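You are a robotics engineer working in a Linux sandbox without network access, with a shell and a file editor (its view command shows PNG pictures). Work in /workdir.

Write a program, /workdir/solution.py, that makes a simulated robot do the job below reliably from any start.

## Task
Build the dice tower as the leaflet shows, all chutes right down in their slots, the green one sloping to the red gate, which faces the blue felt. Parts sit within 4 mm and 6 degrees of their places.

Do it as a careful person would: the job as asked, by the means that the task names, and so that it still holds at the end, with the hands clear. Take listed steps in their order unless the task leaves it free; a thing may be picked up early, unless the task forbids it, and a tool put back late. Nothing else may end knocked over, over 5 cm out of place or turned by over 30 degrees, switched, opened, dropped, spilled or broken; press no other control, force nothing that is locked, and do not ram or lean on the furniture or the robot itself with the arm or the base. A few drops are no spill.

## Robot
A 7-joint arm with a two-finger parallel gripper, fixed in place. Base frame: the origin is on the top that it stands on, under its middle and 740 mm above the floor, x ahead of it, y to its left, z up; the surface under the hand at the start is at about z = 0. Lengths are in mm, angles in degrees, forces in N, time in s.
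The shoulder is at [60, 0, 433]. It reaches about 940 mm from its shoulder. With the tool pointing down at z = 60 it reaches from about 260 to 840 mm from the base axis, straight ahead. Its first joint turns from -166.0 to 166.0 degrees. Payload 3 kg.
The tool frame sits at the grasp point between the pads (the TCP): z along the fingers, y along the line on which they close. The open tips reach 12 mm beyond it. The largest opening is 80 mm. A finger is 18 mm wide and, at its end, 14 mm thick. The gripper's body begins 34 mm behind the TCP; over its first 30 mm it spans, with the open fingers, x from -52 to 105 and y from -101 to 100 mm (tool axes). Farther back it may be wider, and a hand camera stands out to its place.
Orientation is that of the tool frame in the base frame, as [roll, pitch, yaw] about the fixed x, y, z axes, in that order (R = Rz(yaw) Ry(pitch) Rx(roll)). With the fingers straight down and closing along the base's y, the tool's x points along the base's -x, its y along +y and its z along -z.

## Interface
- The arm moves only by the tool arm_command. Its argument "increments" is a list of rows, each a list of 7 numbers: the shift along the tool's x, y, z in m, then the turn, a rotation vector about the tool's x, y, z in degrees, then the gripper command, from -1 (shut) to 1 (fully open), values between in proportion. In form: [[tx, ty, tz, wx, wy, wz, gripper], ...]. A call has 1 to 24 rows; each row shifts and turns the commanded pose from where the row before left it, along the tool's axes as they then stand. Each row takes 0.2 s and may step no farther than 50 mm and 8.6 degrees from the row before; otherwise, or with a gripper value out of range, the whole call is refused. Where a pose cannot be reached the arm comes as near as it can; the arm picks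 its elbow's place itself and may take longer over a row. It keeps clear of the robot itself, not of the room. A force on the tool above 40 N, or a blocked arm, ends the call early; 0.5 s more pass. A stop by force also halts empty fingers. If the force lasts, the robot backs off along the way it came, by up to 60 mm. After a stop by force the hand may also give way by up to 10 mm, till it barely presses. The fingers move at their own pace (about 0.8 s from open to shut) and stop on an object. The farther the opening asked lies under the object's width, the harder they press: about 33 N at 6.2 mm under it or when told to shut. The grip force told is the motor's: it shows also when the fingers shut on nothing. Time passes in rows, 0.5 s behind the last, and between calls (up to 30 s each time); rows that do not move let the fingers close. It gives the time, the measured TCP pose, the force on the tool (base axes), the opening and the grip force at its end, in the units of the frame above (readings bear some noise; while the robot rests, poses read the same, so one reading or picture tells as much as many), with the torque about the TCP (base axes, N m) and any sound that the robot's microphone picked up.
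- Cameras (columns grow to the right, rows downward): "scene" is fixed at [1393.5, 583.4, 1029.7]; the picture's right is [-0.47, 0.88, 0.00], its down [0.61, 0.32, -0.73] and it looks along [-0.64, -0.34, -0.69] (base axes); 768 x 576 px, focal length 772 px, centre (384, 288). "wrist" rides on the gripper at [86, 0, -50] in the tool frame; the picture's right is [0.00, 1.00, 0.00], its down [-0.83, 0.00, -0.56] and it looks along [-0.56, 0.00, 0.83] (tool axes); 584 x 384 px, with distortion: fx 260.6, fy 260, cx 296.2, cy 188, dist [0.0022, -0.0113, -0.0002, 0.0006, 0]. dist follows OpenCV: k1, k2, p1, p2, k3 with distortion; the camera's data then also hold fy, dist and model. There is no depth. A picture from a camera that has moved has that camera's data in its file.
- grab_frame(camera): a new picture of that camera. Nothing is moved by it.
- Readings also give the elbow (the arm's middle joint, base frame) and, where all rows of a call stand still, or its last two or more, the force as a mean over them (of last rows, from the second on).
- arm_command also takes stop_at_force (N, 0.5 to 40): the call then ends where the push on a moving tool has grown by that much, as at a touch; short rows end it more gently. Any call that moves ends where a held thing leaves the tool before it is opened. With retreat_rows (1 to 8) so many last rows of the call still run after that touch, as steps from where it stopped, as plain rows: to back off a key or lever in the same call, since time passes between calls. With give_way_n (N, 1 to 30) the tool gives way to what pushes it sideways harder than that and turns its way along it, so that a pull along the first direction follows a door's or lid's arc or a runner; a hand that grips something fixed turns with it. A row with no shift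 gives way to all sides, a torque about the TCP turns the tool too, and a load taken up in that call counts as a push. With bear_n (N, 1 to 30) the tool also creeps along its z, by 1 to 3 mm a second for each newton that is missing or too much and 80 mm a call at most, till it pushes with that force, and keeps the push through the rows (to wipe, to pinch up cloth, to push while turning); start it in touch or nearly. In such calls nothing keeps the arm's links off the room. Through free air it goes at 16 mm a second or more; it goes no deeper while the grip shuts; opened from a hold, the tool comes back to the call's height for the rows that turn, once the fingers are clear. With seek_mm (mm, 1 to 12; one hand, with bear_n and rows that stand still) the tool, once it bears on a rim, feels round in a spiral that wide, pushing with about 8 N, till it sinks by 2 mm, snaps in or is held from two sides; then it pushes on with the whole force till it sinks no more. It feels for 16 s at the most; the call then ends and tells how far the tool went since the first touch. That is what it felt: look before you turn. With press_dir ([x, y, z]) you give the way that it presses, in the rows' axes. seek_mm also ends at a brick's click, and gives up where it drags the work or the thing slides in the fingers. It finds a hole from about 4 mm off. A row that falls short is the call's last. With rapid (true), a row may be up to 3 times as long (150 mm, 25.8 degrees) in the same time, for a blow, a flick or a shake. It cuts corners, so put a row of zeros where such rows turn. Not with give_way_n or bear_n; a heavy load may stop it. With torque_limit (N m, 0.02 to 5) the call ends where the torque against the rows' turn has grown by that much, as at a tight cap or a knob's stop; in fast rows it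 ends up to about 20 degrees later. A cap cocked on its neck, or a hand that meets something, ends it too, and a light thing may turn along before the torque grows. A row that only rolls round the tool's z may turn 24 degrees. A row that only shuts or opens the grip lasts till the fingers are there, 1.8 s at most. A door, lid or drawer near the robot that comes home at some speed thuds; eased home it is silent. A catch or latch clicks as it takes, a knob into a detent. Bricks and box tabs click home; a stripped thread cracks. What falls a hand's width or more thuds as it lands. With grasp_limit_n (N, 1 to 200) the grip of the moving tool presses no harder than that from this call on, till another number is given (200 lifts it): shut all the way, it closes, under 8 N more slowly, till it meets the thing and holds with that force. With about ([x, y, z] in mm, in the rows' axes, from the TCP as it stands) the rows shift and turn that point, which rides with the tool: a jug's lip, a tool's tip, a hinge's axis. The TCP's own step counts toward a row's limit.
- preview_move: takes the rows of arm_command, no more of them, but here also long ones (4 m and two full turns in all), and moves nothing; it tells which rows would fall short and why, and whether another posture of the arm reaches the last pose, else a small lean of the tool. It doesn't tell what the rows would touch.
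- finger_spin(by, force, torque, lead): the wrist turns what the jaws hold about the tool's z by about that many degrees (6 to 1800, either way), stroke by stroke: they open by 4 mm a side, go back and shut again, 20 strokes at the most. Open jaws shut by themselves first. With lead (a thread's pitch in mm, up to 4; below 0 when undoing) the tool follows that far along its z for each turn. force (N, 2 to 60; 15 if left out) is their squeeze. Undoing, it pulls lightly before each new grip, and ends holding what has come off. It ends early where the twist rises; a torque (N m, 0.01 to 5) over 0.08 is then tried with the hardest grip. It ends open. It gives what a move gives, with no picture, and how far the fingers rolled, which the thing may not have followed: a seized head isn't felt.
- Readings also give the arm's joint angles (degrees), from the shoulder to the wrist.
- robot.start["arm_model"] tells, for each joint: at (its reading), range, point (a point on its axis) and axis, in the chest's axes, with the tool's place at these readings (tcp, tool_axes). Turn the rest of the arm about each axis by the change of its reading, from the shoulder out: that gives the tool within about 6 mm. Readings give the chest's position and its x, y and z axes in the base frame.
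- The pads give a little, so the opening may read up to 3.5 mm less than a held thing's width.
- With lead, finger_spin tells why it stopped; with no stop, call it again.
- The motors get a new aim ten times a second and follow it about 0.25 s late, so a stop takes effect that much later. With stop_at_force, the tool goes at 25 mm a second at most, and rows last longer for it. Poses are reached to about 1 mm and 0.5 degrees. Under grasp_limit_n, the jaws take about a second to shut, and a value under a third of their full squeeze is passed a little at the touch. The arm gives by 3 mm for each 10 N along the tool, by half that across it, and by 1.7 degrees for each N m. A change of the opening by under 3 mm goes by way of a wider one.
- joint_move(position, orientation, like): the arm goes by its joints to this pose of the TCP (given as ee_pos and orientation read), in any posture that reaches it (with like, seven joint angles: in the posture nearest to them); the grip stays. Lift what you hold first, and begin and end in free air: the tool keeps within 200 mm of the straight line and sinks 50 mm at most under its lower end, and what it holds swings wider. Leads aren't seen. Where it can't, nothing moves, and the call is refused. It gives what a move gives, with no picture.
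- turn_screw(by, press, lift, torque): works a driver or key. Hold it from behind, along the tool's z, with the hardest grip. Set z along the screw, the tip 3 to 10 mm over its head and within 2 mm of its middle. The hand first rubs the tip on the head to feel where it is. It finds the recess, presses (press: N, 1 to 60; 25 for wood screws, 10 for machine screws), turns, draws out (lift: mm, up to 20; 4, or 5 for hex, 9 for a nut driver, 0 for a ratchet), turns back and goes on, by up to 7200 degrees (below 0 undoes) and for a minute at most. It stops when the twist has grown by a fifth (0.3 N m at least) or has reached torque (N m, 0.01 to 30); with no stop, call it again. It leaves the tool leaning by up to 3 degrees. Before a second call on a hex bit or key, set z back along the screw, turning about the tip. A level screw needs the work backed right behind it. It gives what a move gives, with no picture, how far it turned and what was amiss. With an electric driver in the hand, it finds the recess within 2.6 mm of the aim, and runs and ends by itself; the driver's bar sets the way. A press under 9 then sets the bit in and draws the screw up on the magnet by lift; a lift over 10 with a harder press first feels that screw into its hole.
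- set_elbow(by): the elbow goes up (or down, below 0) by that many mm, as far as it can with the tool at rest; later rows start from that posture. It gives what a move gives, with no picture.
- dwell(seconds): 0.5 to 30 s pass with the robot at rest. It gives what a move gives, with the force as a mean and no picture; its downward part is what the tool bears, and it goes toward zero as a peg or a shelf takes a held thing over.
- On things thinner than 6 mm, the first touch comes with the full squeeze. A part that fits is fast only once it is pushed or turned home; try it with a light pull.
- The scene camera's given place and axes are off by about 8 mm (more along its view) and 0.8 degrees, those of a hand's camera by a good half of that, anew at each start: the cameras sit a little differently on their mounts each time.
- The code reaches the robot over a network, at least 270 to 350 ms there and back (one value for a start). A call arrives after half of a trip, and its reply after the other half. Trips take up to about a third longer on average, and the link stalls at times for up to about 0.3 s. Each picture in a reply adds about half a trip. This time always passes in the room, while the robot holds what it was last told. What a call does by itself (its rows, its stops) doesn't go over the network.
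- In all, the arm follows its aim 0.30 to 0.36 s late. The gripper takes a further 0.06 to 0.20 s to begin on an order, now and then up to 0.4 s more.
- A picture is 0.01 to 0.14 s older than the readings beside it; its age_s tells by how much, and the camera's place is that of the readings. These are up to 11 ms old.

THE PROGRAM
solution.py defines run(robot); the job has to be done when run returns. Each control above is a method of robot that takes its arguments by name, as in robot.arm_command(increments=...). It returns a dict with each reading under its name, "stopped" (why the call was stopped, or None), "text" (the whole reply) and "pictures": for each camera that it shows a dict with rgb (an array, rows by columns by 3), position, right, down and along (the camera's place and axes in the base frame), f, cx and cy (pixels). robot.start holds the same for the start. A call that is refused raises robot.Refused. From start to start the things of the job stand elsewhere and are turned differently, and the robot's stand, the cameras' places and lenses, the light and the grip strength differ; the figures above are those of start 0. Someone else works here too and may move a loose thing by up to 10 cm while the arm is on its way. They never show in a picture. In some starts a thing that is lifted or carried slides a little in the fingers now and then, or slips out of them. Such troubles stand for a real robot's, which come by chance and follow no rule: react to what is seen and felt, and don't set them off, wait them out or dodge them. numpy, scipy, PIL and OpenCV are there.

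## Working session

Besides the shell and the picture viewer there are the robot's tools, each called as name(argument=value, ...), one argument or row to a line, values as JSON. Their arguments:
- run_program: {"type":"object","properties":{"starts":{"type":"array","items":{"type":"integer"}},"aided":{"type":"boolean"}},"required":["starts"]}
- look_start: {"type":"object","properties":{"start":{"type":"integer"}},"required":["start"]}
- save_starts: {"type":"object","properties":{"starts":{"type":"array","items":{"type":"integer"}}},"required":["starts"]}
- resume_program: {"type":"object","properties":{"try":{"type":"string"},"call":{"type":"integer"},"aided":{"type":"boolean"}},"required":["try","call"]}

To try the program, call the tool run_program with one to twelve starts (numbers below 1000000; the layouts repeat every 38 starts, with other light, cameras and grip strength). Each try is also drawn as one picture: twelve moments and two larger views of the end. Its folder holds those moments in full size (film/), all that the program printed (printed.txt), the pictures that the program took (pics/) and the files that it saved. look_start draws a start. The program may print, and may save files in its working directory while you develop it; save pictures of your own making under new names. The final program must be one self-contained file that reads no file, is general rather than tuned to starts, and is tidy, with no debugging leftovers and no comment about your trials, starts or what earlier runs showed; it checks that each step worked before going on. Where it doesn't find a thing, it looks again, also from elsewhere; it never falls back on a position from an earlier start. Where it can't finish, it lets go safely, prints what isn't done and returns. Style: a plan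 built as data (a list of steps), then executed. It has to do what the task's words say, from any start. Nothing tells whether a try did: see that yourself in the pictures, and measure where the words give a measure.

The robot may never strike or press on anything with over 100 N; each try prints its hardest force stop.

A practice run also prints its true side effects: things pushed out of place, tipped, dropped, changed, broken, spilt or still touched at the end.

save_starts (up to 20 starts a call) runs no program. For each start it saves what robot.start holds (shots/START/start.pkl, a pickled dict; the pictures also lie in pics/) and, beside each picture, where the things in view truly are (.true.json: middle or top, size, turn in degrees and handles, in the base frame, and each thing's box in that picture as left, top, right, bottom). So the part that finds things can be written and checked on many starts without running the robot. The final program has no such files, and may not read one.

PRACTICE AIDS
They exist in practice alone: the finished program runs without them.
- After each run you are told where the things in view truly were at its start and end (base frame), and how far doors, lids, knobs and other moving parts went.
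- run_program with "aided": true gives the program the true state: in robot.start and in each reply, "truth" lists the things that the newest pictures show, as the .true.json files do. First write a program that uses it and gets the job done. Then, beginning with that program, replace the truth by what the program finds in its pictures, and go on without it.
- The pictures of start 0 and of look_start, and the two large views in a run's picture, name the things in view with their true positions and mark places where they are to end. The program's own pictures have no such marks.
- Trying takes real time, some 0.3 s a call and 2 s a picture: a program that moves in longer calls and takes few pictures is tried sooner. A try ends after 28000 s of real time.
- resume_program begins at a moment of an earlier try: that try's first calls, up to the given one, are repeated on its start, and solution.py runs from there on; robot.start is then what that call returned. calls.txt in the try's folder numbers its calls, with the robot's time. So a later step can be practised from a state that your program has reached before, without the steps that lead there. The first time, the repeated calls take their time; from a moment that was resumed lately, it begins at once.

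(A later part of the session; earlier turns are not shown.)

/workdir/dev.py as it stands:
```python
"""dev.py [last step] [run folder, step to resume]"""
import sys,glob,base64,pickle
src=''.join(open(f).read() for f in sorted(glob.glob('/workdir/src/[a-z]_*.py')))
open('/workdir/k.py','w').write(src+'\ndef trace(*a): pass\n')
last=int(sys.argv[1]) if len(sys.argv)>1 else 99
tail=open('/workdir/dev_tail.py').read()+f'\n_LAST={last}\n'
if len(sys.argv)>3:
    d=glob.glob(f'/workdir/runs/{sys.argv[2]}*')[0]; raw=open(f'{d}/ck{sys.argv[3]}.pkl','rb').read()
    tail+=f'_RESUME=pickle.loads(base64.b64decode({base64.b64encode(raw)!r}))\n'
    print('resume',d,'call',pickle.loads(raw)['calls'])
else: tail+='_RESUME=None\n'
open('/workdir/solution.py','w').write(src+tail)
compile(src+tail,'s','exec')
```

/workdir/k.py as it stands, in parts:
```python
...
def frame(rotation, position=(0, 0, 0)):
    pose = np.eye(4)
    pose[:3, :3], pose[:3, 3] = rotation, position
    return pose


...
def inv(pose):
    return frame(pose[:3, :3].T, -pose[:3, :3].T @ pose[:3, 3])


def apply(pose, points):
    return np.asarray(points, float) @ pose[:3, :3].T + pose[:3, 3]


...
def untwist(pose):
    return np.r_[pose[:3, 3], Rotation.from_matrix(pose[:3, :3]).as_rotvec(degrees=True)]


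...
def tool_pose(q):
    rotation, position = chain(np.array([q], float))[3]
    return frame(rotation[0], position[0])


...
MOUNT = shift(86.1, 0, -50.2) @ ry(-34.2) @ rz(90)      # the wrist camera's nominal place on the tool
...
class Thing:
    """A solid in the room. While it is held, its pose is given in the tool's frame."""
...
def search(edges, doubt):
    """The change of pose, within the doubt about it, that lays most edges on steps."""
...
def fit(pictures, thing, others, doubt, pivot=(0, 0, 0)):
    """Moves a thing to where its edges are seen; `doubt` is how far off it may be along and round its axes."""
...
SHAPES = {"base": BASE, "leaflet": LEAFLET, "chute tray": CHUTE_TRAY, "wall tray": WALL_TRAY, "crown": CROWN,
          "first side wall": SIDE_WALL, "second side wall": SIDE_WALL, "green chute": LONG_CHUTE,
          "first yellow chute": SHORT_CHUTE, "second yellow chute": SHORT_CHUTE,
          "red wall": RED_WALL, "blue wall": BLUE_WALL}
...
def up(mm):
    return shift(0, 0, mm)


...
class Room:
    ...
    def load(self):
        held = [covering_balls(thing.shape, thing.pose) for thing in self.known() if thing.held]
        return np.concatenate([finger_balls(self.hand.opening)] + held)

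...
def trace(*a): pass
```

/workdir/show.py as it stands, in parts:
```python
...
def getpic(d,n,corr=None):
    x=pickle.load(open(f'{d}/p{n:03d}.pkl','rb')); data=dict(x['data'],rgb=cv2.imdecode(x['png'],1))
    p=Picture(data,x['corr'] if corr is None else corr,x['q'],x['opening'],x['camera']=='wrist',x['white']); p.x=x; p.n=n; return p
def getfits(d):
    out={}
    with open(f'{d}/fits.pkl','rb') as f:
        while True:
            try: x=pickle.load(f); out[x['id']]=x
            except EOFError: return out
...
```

View /workdir/v/a.jpg

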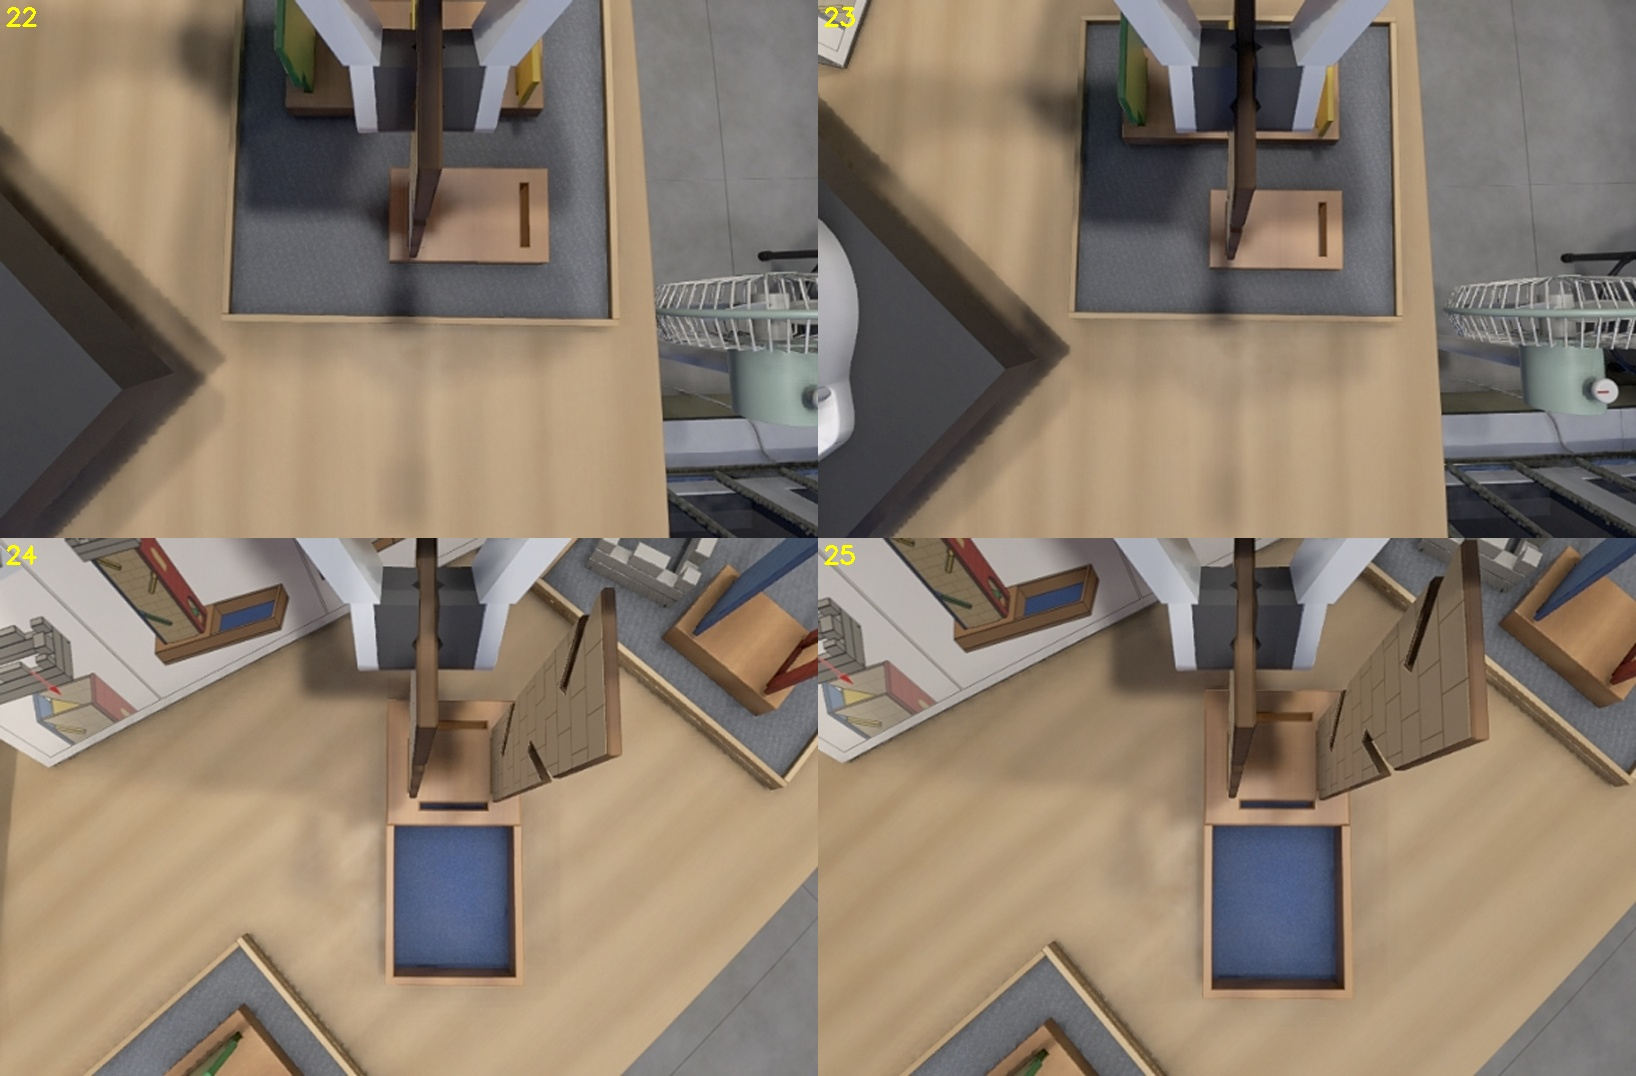

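```bash
cd /workdir && grep -A32 "==== step 10" runs/015_start49/trace.txt | cut -c1-220 | grep -v "fit.*wall" | head -34; grep -A30 "==== step 9" runs/015_start46/trace.txt | grep -E "TRUTH|hop|closed|feel|press" | cut -c1-200; ls runs | tr '\n' ' '; python3 show.py 015_start49 p64 p65 p66 p67
```

```text
[276] ==== step 10 put on the crown t 607.50 cpu 82.77
[277]   hop [-36.5  73.7  -3.5  47.7  -5.5  70.1 -34.5] [ 627.2 -481.1   95.2] 0.00 611.30
[279] pic 62 wrist
[279]   fit 108 crown  pics [62] q 0.78 n 105 [ 0.39 -0.74  0.16 -0.    0.    0.06] [0.12 0.09 0.2  0.   0.   0.15]
[279] grip crown [ -0.  -33.2  25.5  -0.   -0.   -0. ] 0.48 [-42.25  68.5   -1.34  63.3    1.67  48.21 -41.  ]
[280]   hop [-39.   57.   -2.3  75.2  -3.8  55.2 -35.5] [ 591.  -472.6  123.2] 0.00 618.80
[281]   hop [-42.3  68.6  -1.3  62.9   1.5  48.7 -40.8] [ 609.7 -515.4   70.8] 0.00 620.20
[284] pic 63 wrist
[284]   fit 109 crown  pics [63] q 0.67 n 135 [-0.35  0.14  0.   -0.08  0.01 -0.05] [0.12 0.1  0.09 0.16 0.09 0.14]
[284]   fit 110 crown  pics [62 63] q 0.71 n 239 [ 0.28 -0.06  0.02 -0.01  0.02 -0.04] [0.09 0.08 0.08 0.15 0.09 0.1 ]
[289] closed 10.80
[290] pic 64 wrist
[290] in hand [-0.09 -0.57 -0.05  0.03 -0.11  0.03]
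[293] pic 65 wrist
[293]   TRUTH held tower crown err(tool) [ 0.06  0.55 16.42] tilt 1 est 0.11 yaw 177.00 est -2.92
[293]   fit 111 crown held pics [65] q 0.25 n 91 [ 0.43 -0.16  0.53  0.15  0.24  0.11] [0.3  0.19 0.29 0.23 0.23 0.23]
[294]   hop [-44.4  20.5   4.1 116.8  -0.6  42.9 -59. ] [ 515.1 -385.7  267.5] 10.40 643.70
[295]   hop [-44.4  17.    7.  127.2  -3.6  36.2 -72.4] [ 497.7 -333.2  242. ] 10.40 645.10
[297] pic 66 wrist
[297]   TRUTH held tower crown err(tool) [-0.19 -0.06 15.99] tilt 1 est 0.15 yaw -142.00 est 37.52
[297]   fit 112 crown held pics [66] q 0.28 n 100 [ 0.41 -0.1  -3.19 -0.29  2.26  0.13] [0.28 0.16 0.22 0.21 0.21 0.21]
[297]   fit 113 base  pics [66] q 0.77 n 65 [ 0.41 -0.89 -0.    0.    0.    0.54] [0.25 0.24 0.   0.   0.   0.24]
[297]   fit 114 base  pics [66] q 0.72 n 66 [ 0.06 -0.   -0.    0.    0.   -0.04] [0.13 0.12 0.   0.   0.   0.1 ]
[297] wall first side wall [-0.32 31.24 -0.39] [  0.32  33.   179.21]
[297] wall second side wall [ -0.03 -30.32  -0.71] [ -0.23 -31.4  179.34]
[297] wall red wall [30.73 -0.16 89.93] [ 30.58   0.03 179.03]
[297] wall blue wall [-31.58   0.21  89.83] [-31.26   1.89 179.21]
[300] pic 67 wrist
[300]   TRUTH held tower crown err(tool) [-0.47 -0.02 15.49] tilt 0 est 0.17 yaw -142.00 est 37.51
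[236]   hop [  66.9   10.1    0.1  140.1   -0.3   43.6 -180.3] [230.4 401.1 215.8] 0.00 520.20
[239]   hop [  74.8   -7.3   -8.6  149.1   -3.3   43.4 -140.7] [227.2 377.  291.6] 0.00 525.90
[240]   hop [  74.    -1.2   -7.1  158.3    0.    23.1 -125.9] [212.  358.  221.8] 0.00 527.60
[248] closed 4.50
[252]   TRUTH held blue end wall err(tool) [1.44 0.76 0.33] tilt 0 est 0.17 yaw -167.00 est -167.09
[253]   hop [  71.6  -12.    -4.9  152.    -1.7   39.8 -124.9] [223.1 380.4 311.2] 4.50 550.00
[254]   hop [  47.9   27.1   -1.6  114.3    1.2   38.7 -153.1] [480.4 441.1 221.1] 4.50 552.30
[256]   TRUTH held blue end wall err(tool) [ 1.44 -0.19  5.54] tilt 0 est 0.15 yaw -161.00 est -161.41
[259]   TRUTH held blue end wall err(tool) [1.63 0.53 5.14] tilt 0 est 0.17 yaw -161.00 est -161.39
[260] feel False [0. 0.] 11.54 [-0.35  0.52 11.54 -0.1   0.07  0.24]
[265] press True 1.30
002_start1 004_start24 005_start24 006_start24 007_start13 008_start24 009_start24 010_start24 011_start24 012_start24 013_start0 013_start1 013_start3 013_start5 014_start0 014_start1 014_start23 014_start3 015_start40 015_start42 015_start43 015_start44 015_start45 015_start46 015_start47 015_start48 015_start49 015_start50 015_start51 015_start52 
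```

View /workdir/v/a.jpg

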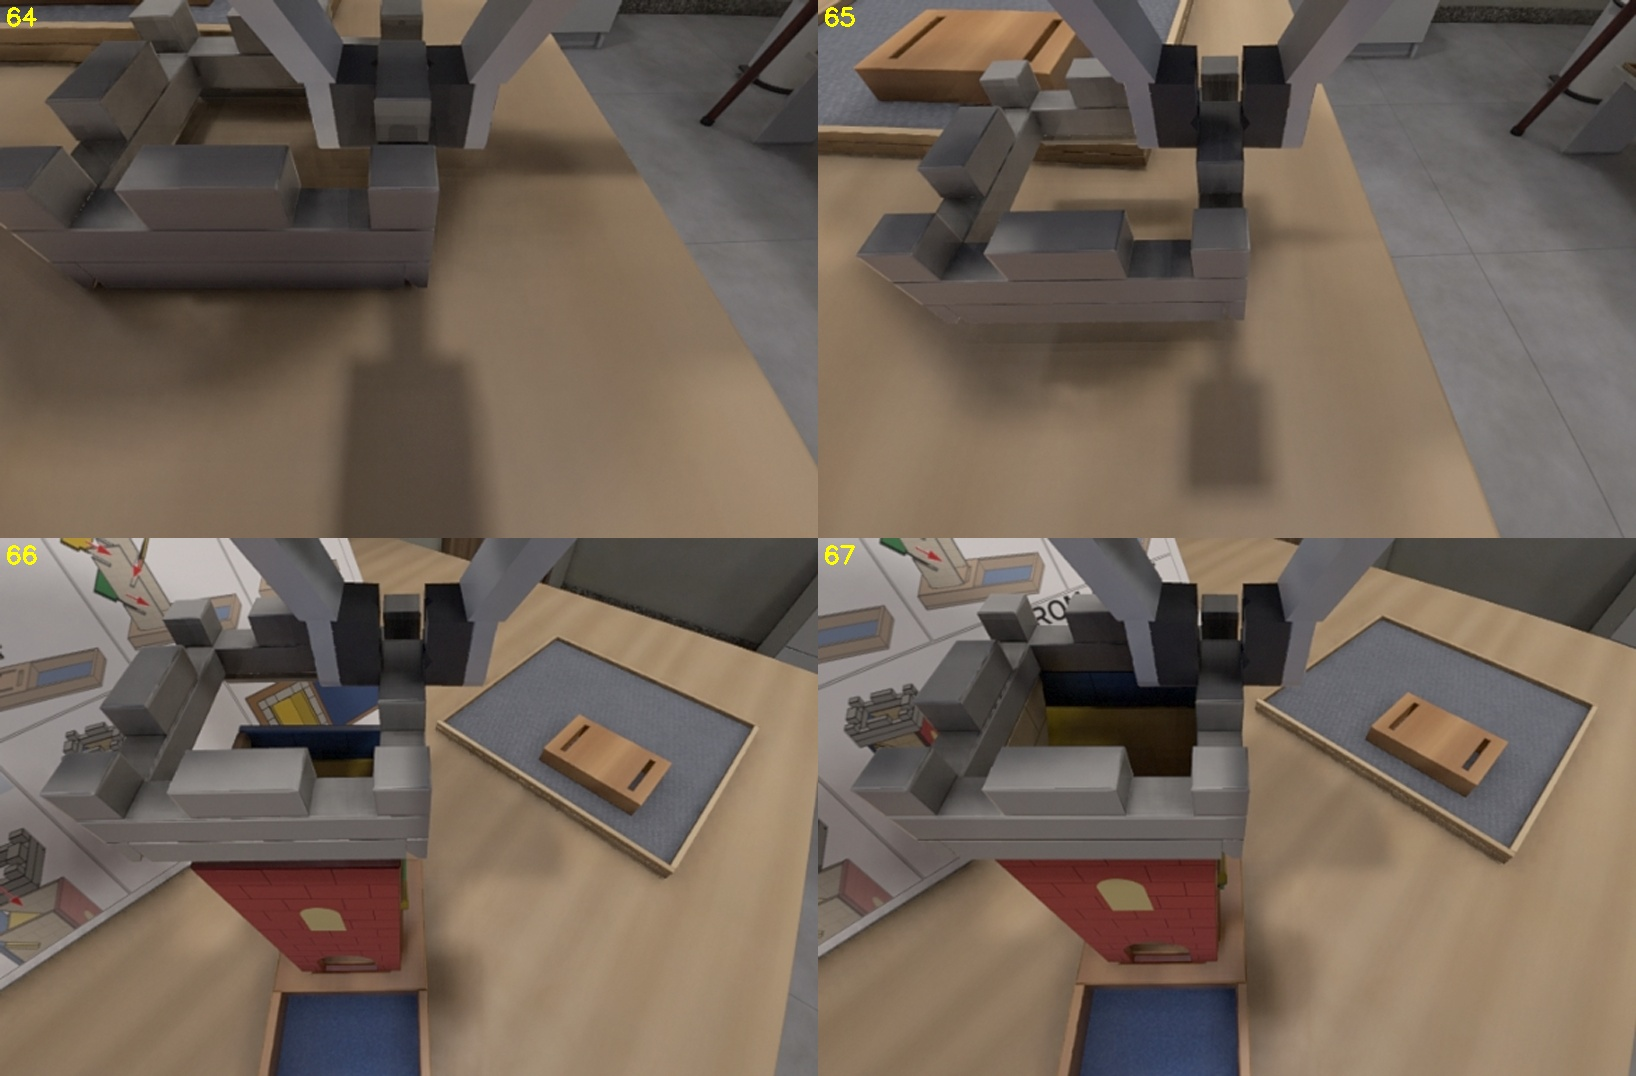

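```bash
cd /workdir && grep -l "left the tool" runs/*/* 2>/dev/null | head; for f in $(grep -l "left the tool" runs/*/trace.txt); do echo $f; grep -B14 -A6 "left the tool" $f | cut -c1-200; done; ls runs/015_start48 | head -20; ls runs/015_start48/film; sed -n 1,5p runs/015_start48/calls.txt | cut -c1-300
```

```text
runs/009_start24/printed.txt
runs/009_start24/trace.txt
runs/009_start24/trace.txt
[143]   fit 55 first yellow chute  pics [37] q 0.62 n 123 [-1.86 -0.05  0.02  0.02 -0.01  0.51] [0.19 0.19 0.1  0.19 0.1  0.23]
[143] grip first yellow chute [  0.   0.  33.   0.  -0. 180.] [0.67 1.00] [ -92.26   55.56   57.57  152.19 -100.33   45.03 -177.  ]
[147] pic 38 wrist
[147]   fit 56 first yellow chute  pics [38] q 0.78 n 78 [ 0.31  1.3  -0.    0.03  0.01  0.04] [0.52 0.13 0.1  0.18 0.1  0.13]
[147]   fit 57 first yellow chute  pics [37 38] q 0.55 n 203 [ 1.57  1.23 -0.07  0.02  0.02 -0.06] [0.15 0.12 0.09 0.17 0.1  0.11]
[152] closed 4.90 30.90 [-0.4  0.   0. ]
[153] pic 39 wrist
[153] in hand [-0.43 -0.15  0.24  0.08  0.18  0.04]
[153]   fit 58 first yellow chute held pics [39] q 0.82 n 54 [ 0.5   0.34 -1.84  0.18 -1.56  0.03] [0.93 0.13 1.13 0.21 0.69 0.14]
[155] lifted None 4.90 [-1.2 -0.5  0.8]
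[156] pic 40 wrist
[156]   fit 59 first yellow chute held pics [40] q 0.89 n 48 [1.28 0.18 1.46 0.06 1.97 0.13] [0.93 0.14 1.28 0.21 0.71 0.18]
[156] slide 1.00 [-85.15 -50.26 116.57 137.37  -2.33  22.81  11.  ]
[158] SOUND heard thud
[159] STOP joint_move the held thing left the tool; the commanded pose is now the measured one
[159] TROUBLE Trouble('the arm was stopped (the held thing left the tool; the commanded pose is now the measured one)')
calls.txt
ck0.pkl
ck1.pkl
ck2.pkl
ck3.pkl
ck4.pkl
film
film.png
fits.pkl
p001.pkl
p002.pkl
p003.pkl
p004.pkl
p005.pkl
p006.pkl
p007.pkl
p008.pkl
p009.pkl
p010.pkl
p011.pkl
00_0s.png
01_19s.png
02_39s.png
03_65s.png
04_88s.png
05_105s.png
06_136s.png
07_175s.png
08_207s.png
09_248s.png
10_296s.png
11_335s.png
1 1.2 s dwell
2 4.1 s arm_command
3 6.4 s joint_move
4 7.7 s dwell
5 8.0 s grab_frame
```

```bash
cd /workdir && cat runs/009_start24/printed.txt | tail -5 | cut -c1-600; tail -8 runs/009_start24/calls.txt; ls runs/009_start24/film; python3 -c "
import cv2
im=cv2.imread('runs/009_start24/film.png'); print(im.shape); cv2.imwrite('v/a.jpg',im)"
```

```text
    self.hand.hop(posture)
    ~~~~~~~~~~~~~^^^^^^^^^
  File "solution.py", line 884, in hop
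    raise Trouble(f"the arm was stopped ({self.reply['stopped']})")
<run_path>.Trouble: the arm was stopped (the held thing left the tool; the commanded pose is now the measured one)
152 311.7 s dwell
153 312.1 s grab_frame
154 314.5 s arm_command
155 316.2 s arm_command
156 316.5 s grab_frame
157 322.3 s joint_move
158 325.9 s joint_move
159 326.9 s joint_move
00_0s.png
01_22s.png
02_40s.png
03_62s.png
04_90s.png
05_107s.png
06_137s.png
07_163s.png
08_196s.png
09_232s.png
10_281s.png
11_327s.png
(1000, 1280, 3)
```

View /workdir/v/a.jpg

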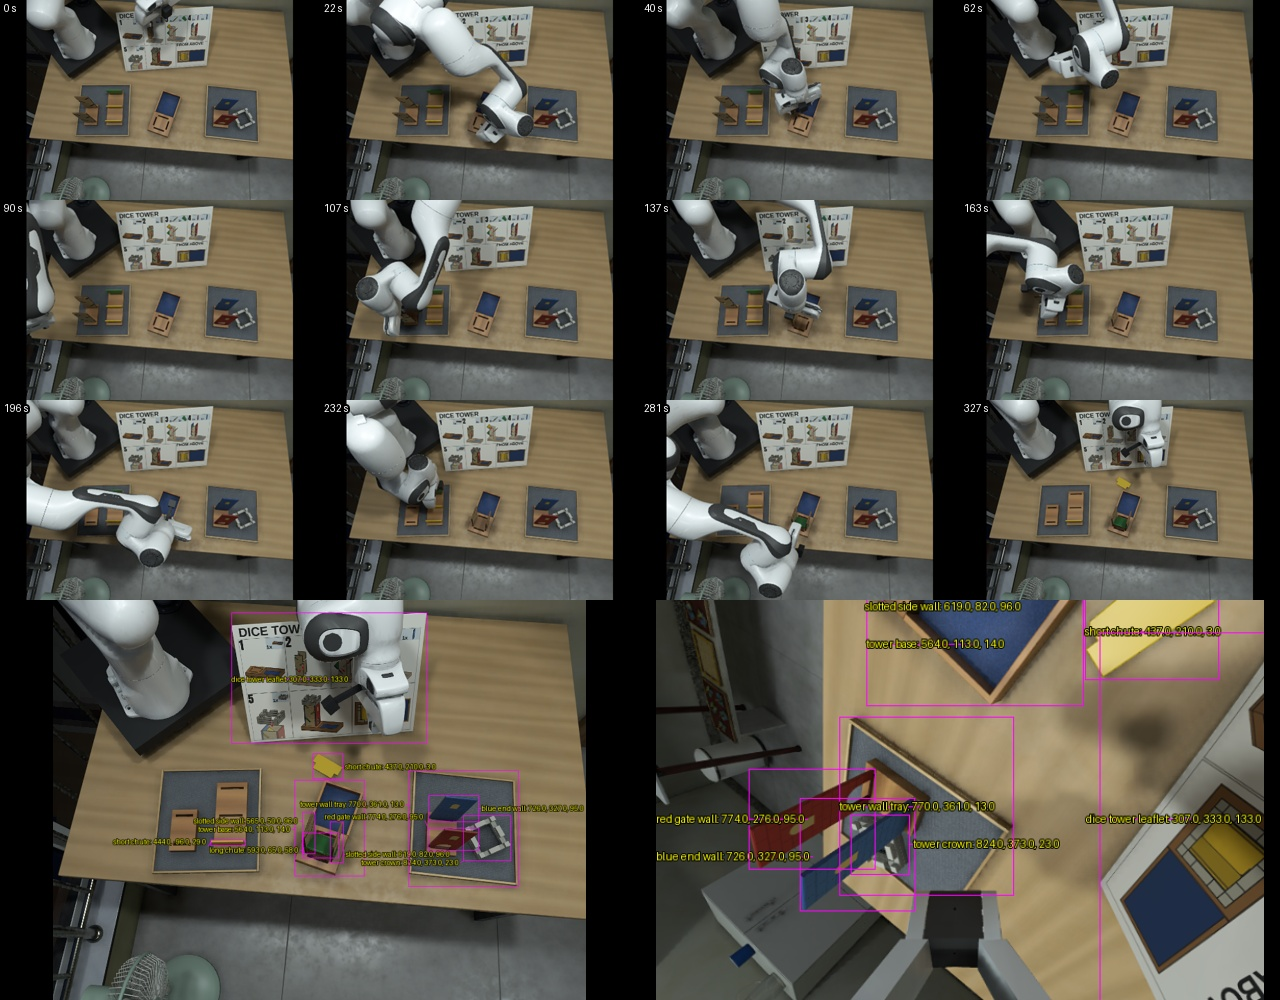

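```bash
cd /workdir && cat > held_set.py <<'E'
import re,glob,pickle
from show import *
out=[]
for d in sorted(glob.glob('runs/014*')+glob.glob('runs/015*')):
    F=getfits(d)
    errs={}; n=None
    for l in open(d+'/trace.txt'):
        m=re.search(r'\] pic (\d+)',l)
        if m: n=int(m[1])
        if 'TRUTH' in l: errs[n]=np.array(re.findall(r'err\(tool\) \[(.*?)\]',l)[0].split(),float)
    first={}
    for f in F.values():
        if f['held']:
            n=f['pics'][0]; p0=first.setdefault(f['name'],(f['before'],n))
            x=pickle.load(open(f'{d}/p{n:03d}.pkl','rb'))
            e=errs[n]+x['things'][f['name']][0][:3,:3]@SHAPES[f['name']].middle+x['things'][f['name']][0][:3,3]-apply(p0[0],SHAPES[f['name']].middle)
            out.append(dict(d=d,n=n,name=f['name'],prior=p0[0],ref=p0[1]-1,err=p0[0][:3,:3].T@e))
pickle.dump(out,open('held.pkl','wb')); print(len(out))
E
python3 held_set.py
cat > t_slide.py <<'E'
import sys
from show import *
H=pickle.load(open('held.pkl','rb'))
rng=np.random.default_rng(1)
res={}
def est(p,name,prior):
    t=Thing(name,SHAPES[name],prior@up(-9),True)
    r=fit([p],t,[],(0.3,0.3,7,0.15,0.15,0.15),inv(prior)[:3,3]+[0,0,9])
    return -(inv(prior)@t.pose)[2,3],r.quality
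for h in H[::int(sys.argv[1])]:
    p=getpic(h['d'],h['n']); real=-h['err'][2]; real=real if real>3 else 0
    s=0 if real or rng.random()<.5 else rng.uniform(0,18)
    e,q=est(p,h['name'],h['prior']@up(s))
    res.setdefault(h['name'].split()[-2:][0] if 'yellow' in h['name'] or 'side' in h['name'] else h['name'],[]).append(e-s-real)
    if abs(e-s-real)>3 or real: print(h['d'],h['n'],h['name'],'s %.1f real %.1f est %.1f q %.2f'%(s,real,e,q))
for k,v in res.items(): print(k,len(v),'mean %.2f sd %.2f max %.1f'%(np.mean(v),np.std(v),np.abs(v).max()))
E
python3 dev.py && time python3 t_slide.py 1 | tail -70
```

```text
325
runs/015_start40 31 green chute s 0.0 real 0.0 est 5.3 q 0.68
runs/015_start40 51 red wall s 0.0 real 0.0 est 11.5 q 0.85
runs/015_start40 52 red wall s 6.9 real 0.0 est 10.5 q 0.87
runs/015_start40 53 red wall s 0.0 real 0.0 est 11.1 q 0.80
runs/015_start40 58 blue wall s 0.3 real 0.0 est 5.7 q 0.71
runs/015_start40 59 blue wall s 0.0 real 0.0 est 4.9 q 0.85
runs/015_start42 29 green chute s 0.0 real 0.0 est -3.4 q 0.76
runs/015_start42 49 red wall s 4.5 real 0.0 est 9.0 q 0.91
runs/015_start42 51 red wall s 9.7 real 0.0 est 12.9 q 0.56
runs/015_start43 21 second side wall s 0.0 real 0.0 est 6.9 q 0.64
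runs/015_start44 16 first side wall s 17.2 real 0.0 est 12.6 q 0.71
runs/015_start44 18 first side wall s 16.9 real 0.0 est 9.1 q 0.79
runs/015_start44 23 second side wall s 0.0 real 0.0 est 10.7 q 0.68
runs/015_start44 24 second side wall s 0.0 real 0.0 est 5.8 q 0.75
runs/015_start44 25 second side wall s 0.0 real 0.0 est 7.5 q 0.68
runs/015_start44 30 green chute s 0.0 real 0.0 est 4.5 q 0.50
runs/015_start44 38 first yellow chute s 0.0 real 0.0 est 6.5 q 0.51
runs/015_start44 45 second yellow chute s 0.0 real 0.0 est 5.1 q 0.72
runs/015_start44 46 second yellow chute s 2.8 real 0.0 est 8.7 q 0.75
runs/015_start44 51 red wall s 0.0 real 0.0 est 5.5 q 0.87
runs/015_start44 52 red wall s 0.0 real 0.0 est 4.8 q 0.58
runs/015_start44 53 red wall s 0.0 real 0.0 est 3.9 q 0.59
runs/015_start44 58 blue wall s 0.0 real 0.0 est 6.0 q 0.71
runs/015_start44 60 blue wall s 0.0 real 0.0 est 3.1 q 0.78
runs/015_start45 23 second side wall s 0.0 real 0.0 est 3.6 q 0.68
runs/015_start45 25 second side wall s 0.0 real 0.0 est 10.0 q 0.67
runs/015_start45 38 first yellow chute s 0.0 real 0.0 est 4.3 q 0.62
runs/015_start45 39 first yellow chute s 0.0 real 0.0 est 3.7 q 0.63
runs/015_start45 44 second yellow chute s 0.0 real 0.0 est 9.1 q 0.60
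runs/015_start45 46 second yellow chute s 0.0 real 0.0 est 4.4 q 0.62
runs/015_start45 58 blue wall s 0.0 real 0.0 est 5.0 q 0.85
runs/015_start45 59 blue wall s 0.0 real 0.0 est 4.2 q 0.86
runs/015_start45 60 blue wall s 11.6 real 0.0 est 16.3 q 0.84
runs/015_start46 22 second side wall s 17.4 real 0.0 est 7.3 q 0.75
runs/015_start46 56 blue wall s 0.0 real 0.0 est 3.7 q 0.80
runs/015_start46 57 blue wall s 0.0 real 5.5 est 4.5 q 0.76
runs/015_start46 58 blue wall s 0.0 real 5.1 est 5.4 q 0.80
runs/015_start47 21 second side wall s 0.0 real 0.0 est 7.9 q 0.89
runs/015_start47 22 second side wall s 13.4 real 0.0 est 9.2 q 0.78
runs/015_start47 23 second side wall s 0.0 real 0.0 est 3.1 q 0.73
runs/015_start47 49 red wall s 0.0 real 0.0 est 3.2 q 0.91
runs/015_start47 51 red wall s 0.0 real 0.0 est 3.5 q 0.70
runs/015_start47 58 blue wall s 0.0 real 0.0 est 6.0 q 0.70
runs/015_start48 18 first side wall s 0.0 real 0.0 est 7.6 q 0.74
runs/015_start48 23 second side wall s 0.0 real 11.1 est 12.1 q 0.77
runs/015_start48 24 second side wall s 0.0 real 11.0 est 11.1 q 0.69
runs/015_start48 25 second side wall s 0.0 real 10.4 est 15.1 q 0.82
runs/015_start49 17 first side wall s 3.7 real 0.0 est 7.8 q 0.77
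runs/015_start49 18 first side wall s 0.0 real 0.0 est 9.3 q 0.71
runs/015_start49 24 second side wall s 0.0 real 0.0 est 8.5 q 0.83
runs/015_start49 45 second yellow chute s 0.0 real 0.0 est 21.8 q 0.50
runs/015_start49 60 blue wall s 17.3 real 0.0 est 10.9 q 0.67
runs/015_start49 65 crown s 0.0 real 16.4 est 16.6 q 0.58
runs/015_start49 66 crown s 0.0 real 16.0 est 16.4 q 0.59
runs/015_start49 67 crown s 0.0 real 15.5 est 15.3 q 0.78
runs/015_start50 18 first side wall s 0.0 real 0.0 est 7.1 q 0.78
runs/015_start50 51 red wall s 0.0 real 0.0 est 4.7 q 0.86
runs/015_start50 58 blue wall s 0.0 real 0.0 est 4.1 q 0.78
runs/015_start50 59 blue wall s 0.0 real 0.0 est 3.6 q 0.84
runs/015_start52 23 second side wall s 0.0 real 0.0 est 10.5 q 0.74
runs/015_start52 29 green chute s 0.0 real 0.0 est 15.8 q 0.51
runs/015_start52 44 second yellow chute s 0.0 real 0.0 est 9.7 q 0.60
runs/015_start52 50 red wall s 0.0 real 0.0 est 5.7 q 0.77
runs/015_start52 51 red wall s 4.8 real 0.0 est 15.3 q 0.73
side 90 mean 2.17 sd 4.18 max 17.1
green chute 40 mean 1.86 sd 3.93 max 15.8
yellow 78 mean 1.24 sd 3.33 max 21.8
red wall 39 mean 3.04 sd 3.36 max 11.5
blue wall 39 mean 2.36 sd 2.55 max 6.4
crown 39 mean 0.27 sd 0.25 max 1.2
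real	1m51.169s
user	2m29.987s
sys	0m2.618s
```

```bash
cd /workdir && cat > t1.py <<'E'
from k import *
import pickle,glob
np.set_printoptions(precision=2,suppress=True,linewidth=200)
o=[]
for f in sorted(glob.glob('shots/*/start.pkl')):
    s=pickle.load(open(f,'rb')); d=s['pictures']['wrist']
    pose=frame(Rotation.from_euler("xyz", s["orientation"], degrees=True).as_matrix(), s["ee_pos"])
    given=frame(Rotation.from_matrix(np.array([d["right"], d["down"], d["along"]]).T).as_matrix(),d['position'])
    o.append(np.r_[untwist(inv(MOUNT)@inv(pose)@given),d['f'],untwist(inv(pose)@tool_pose(s['joint angles']))])
o=np.array(o); print(len(o)); print(o.mean(0)); print(o.std(0)); print(np.abs(o).max(0))
E
python3 t1.py; tail -12 runs/015_start43/trace.txt | cut -c1-400; tail -8 runs/015_start51/trace.txt | cut -c1-200; grep -h "\] feel" runs/01[45]*/trace.txt | awk '{print $3}' | sort | uniq -c
```

```text
38
[ -0.02  -0.09  -0.02  -0.02  -0.    -0.   260.6    0.04  -0.02   0.1   -0.     0.    -0.01]
[0.56 0.38 0.45 0.05 0.06 0.06 0.   0.35 0.31 0.36 0.03 0.05 0.06]
[  0.9    0.72   2.19   0.13   0.17   0.15 260.6    0.98   0.8    0.82   0.09   0.1    0.1 ]
[107]   hop [ -16.5   -4.6  -36.3  155.6 -106.9  -20.6  -10. ] [ 397.1 -186.   296.1] 0.00 226.50
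[108]   hop [ -54.9   19.4   18.4  165.7 -124.9    7.5   32. ] [256.  -45.1 111. ] 0.00 229.30
[111] pic 26 wrist
[111]   fit 39 green chute  pics [26] q 0.82 n 95 [ 0.41  0.44  0.01  0.07  0.01 -0.33] [0.37 0.16 0.1  0.15 0.1  0.12]
[111]   fit 40 green chute  pics [25 26] q 0.78 n 240 [-0.22  0.08 -0.13  0.17  0.02  0.14] [0.13 0.15 0.07 0.14 0.09 0.11]
[116] closed 4.40
[117] pic 27 wrist
[117] in hand [ 0.65  0.22 -0.82  0.22  0.01  0.3 ]
[120] pic 28 wrist
[120]   TRUTH held long chute err(tool) [0.32 0.62 0.81] tilt 1 est 0.54 yaw 56.00 est 55.72
[120]   fit 41 green chute held pics [28] q 0.87 n 81 [-0.1  -0.61 -0.69 -0.06  1.6  -0.08] [0.93 0.11 1.19 0.14 0.86 0.11]
[121] TROUBLE Trouble('the arm found no way (it found no way there; nothing moved)')
[32]   hop [ 30.1  38.9   5.6 124.8 -12.2  16.6 -16.8] [486.9 325.9  75.9] 80.10 70.60
[35] pic 11 wrist
[35]   fit 14 base  pics [11] q 0.07 n 258 [ 1.35  1.22  0.   -0.   -0.    0.36] [0.22 0.21 0.   0.   0.   0.18]
[36]   hop [ 28.    4.8  13.5 126.7  -1.1  67.6   0.8] [409.5 308.4 324.8] 23.90 77.70
[38] pic 12 wrist
[38] spot base 0.88
[38]   fit 15 base  pics [12] q 0.72 n 164 [-0.3   0.74 -0.   -0.    0.   -1.1 ] [0.23 0.21 0.   0.   0.   0.22]
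[38] TROUBLE Trouble('the base has moved')
     15 False
    175 True
```

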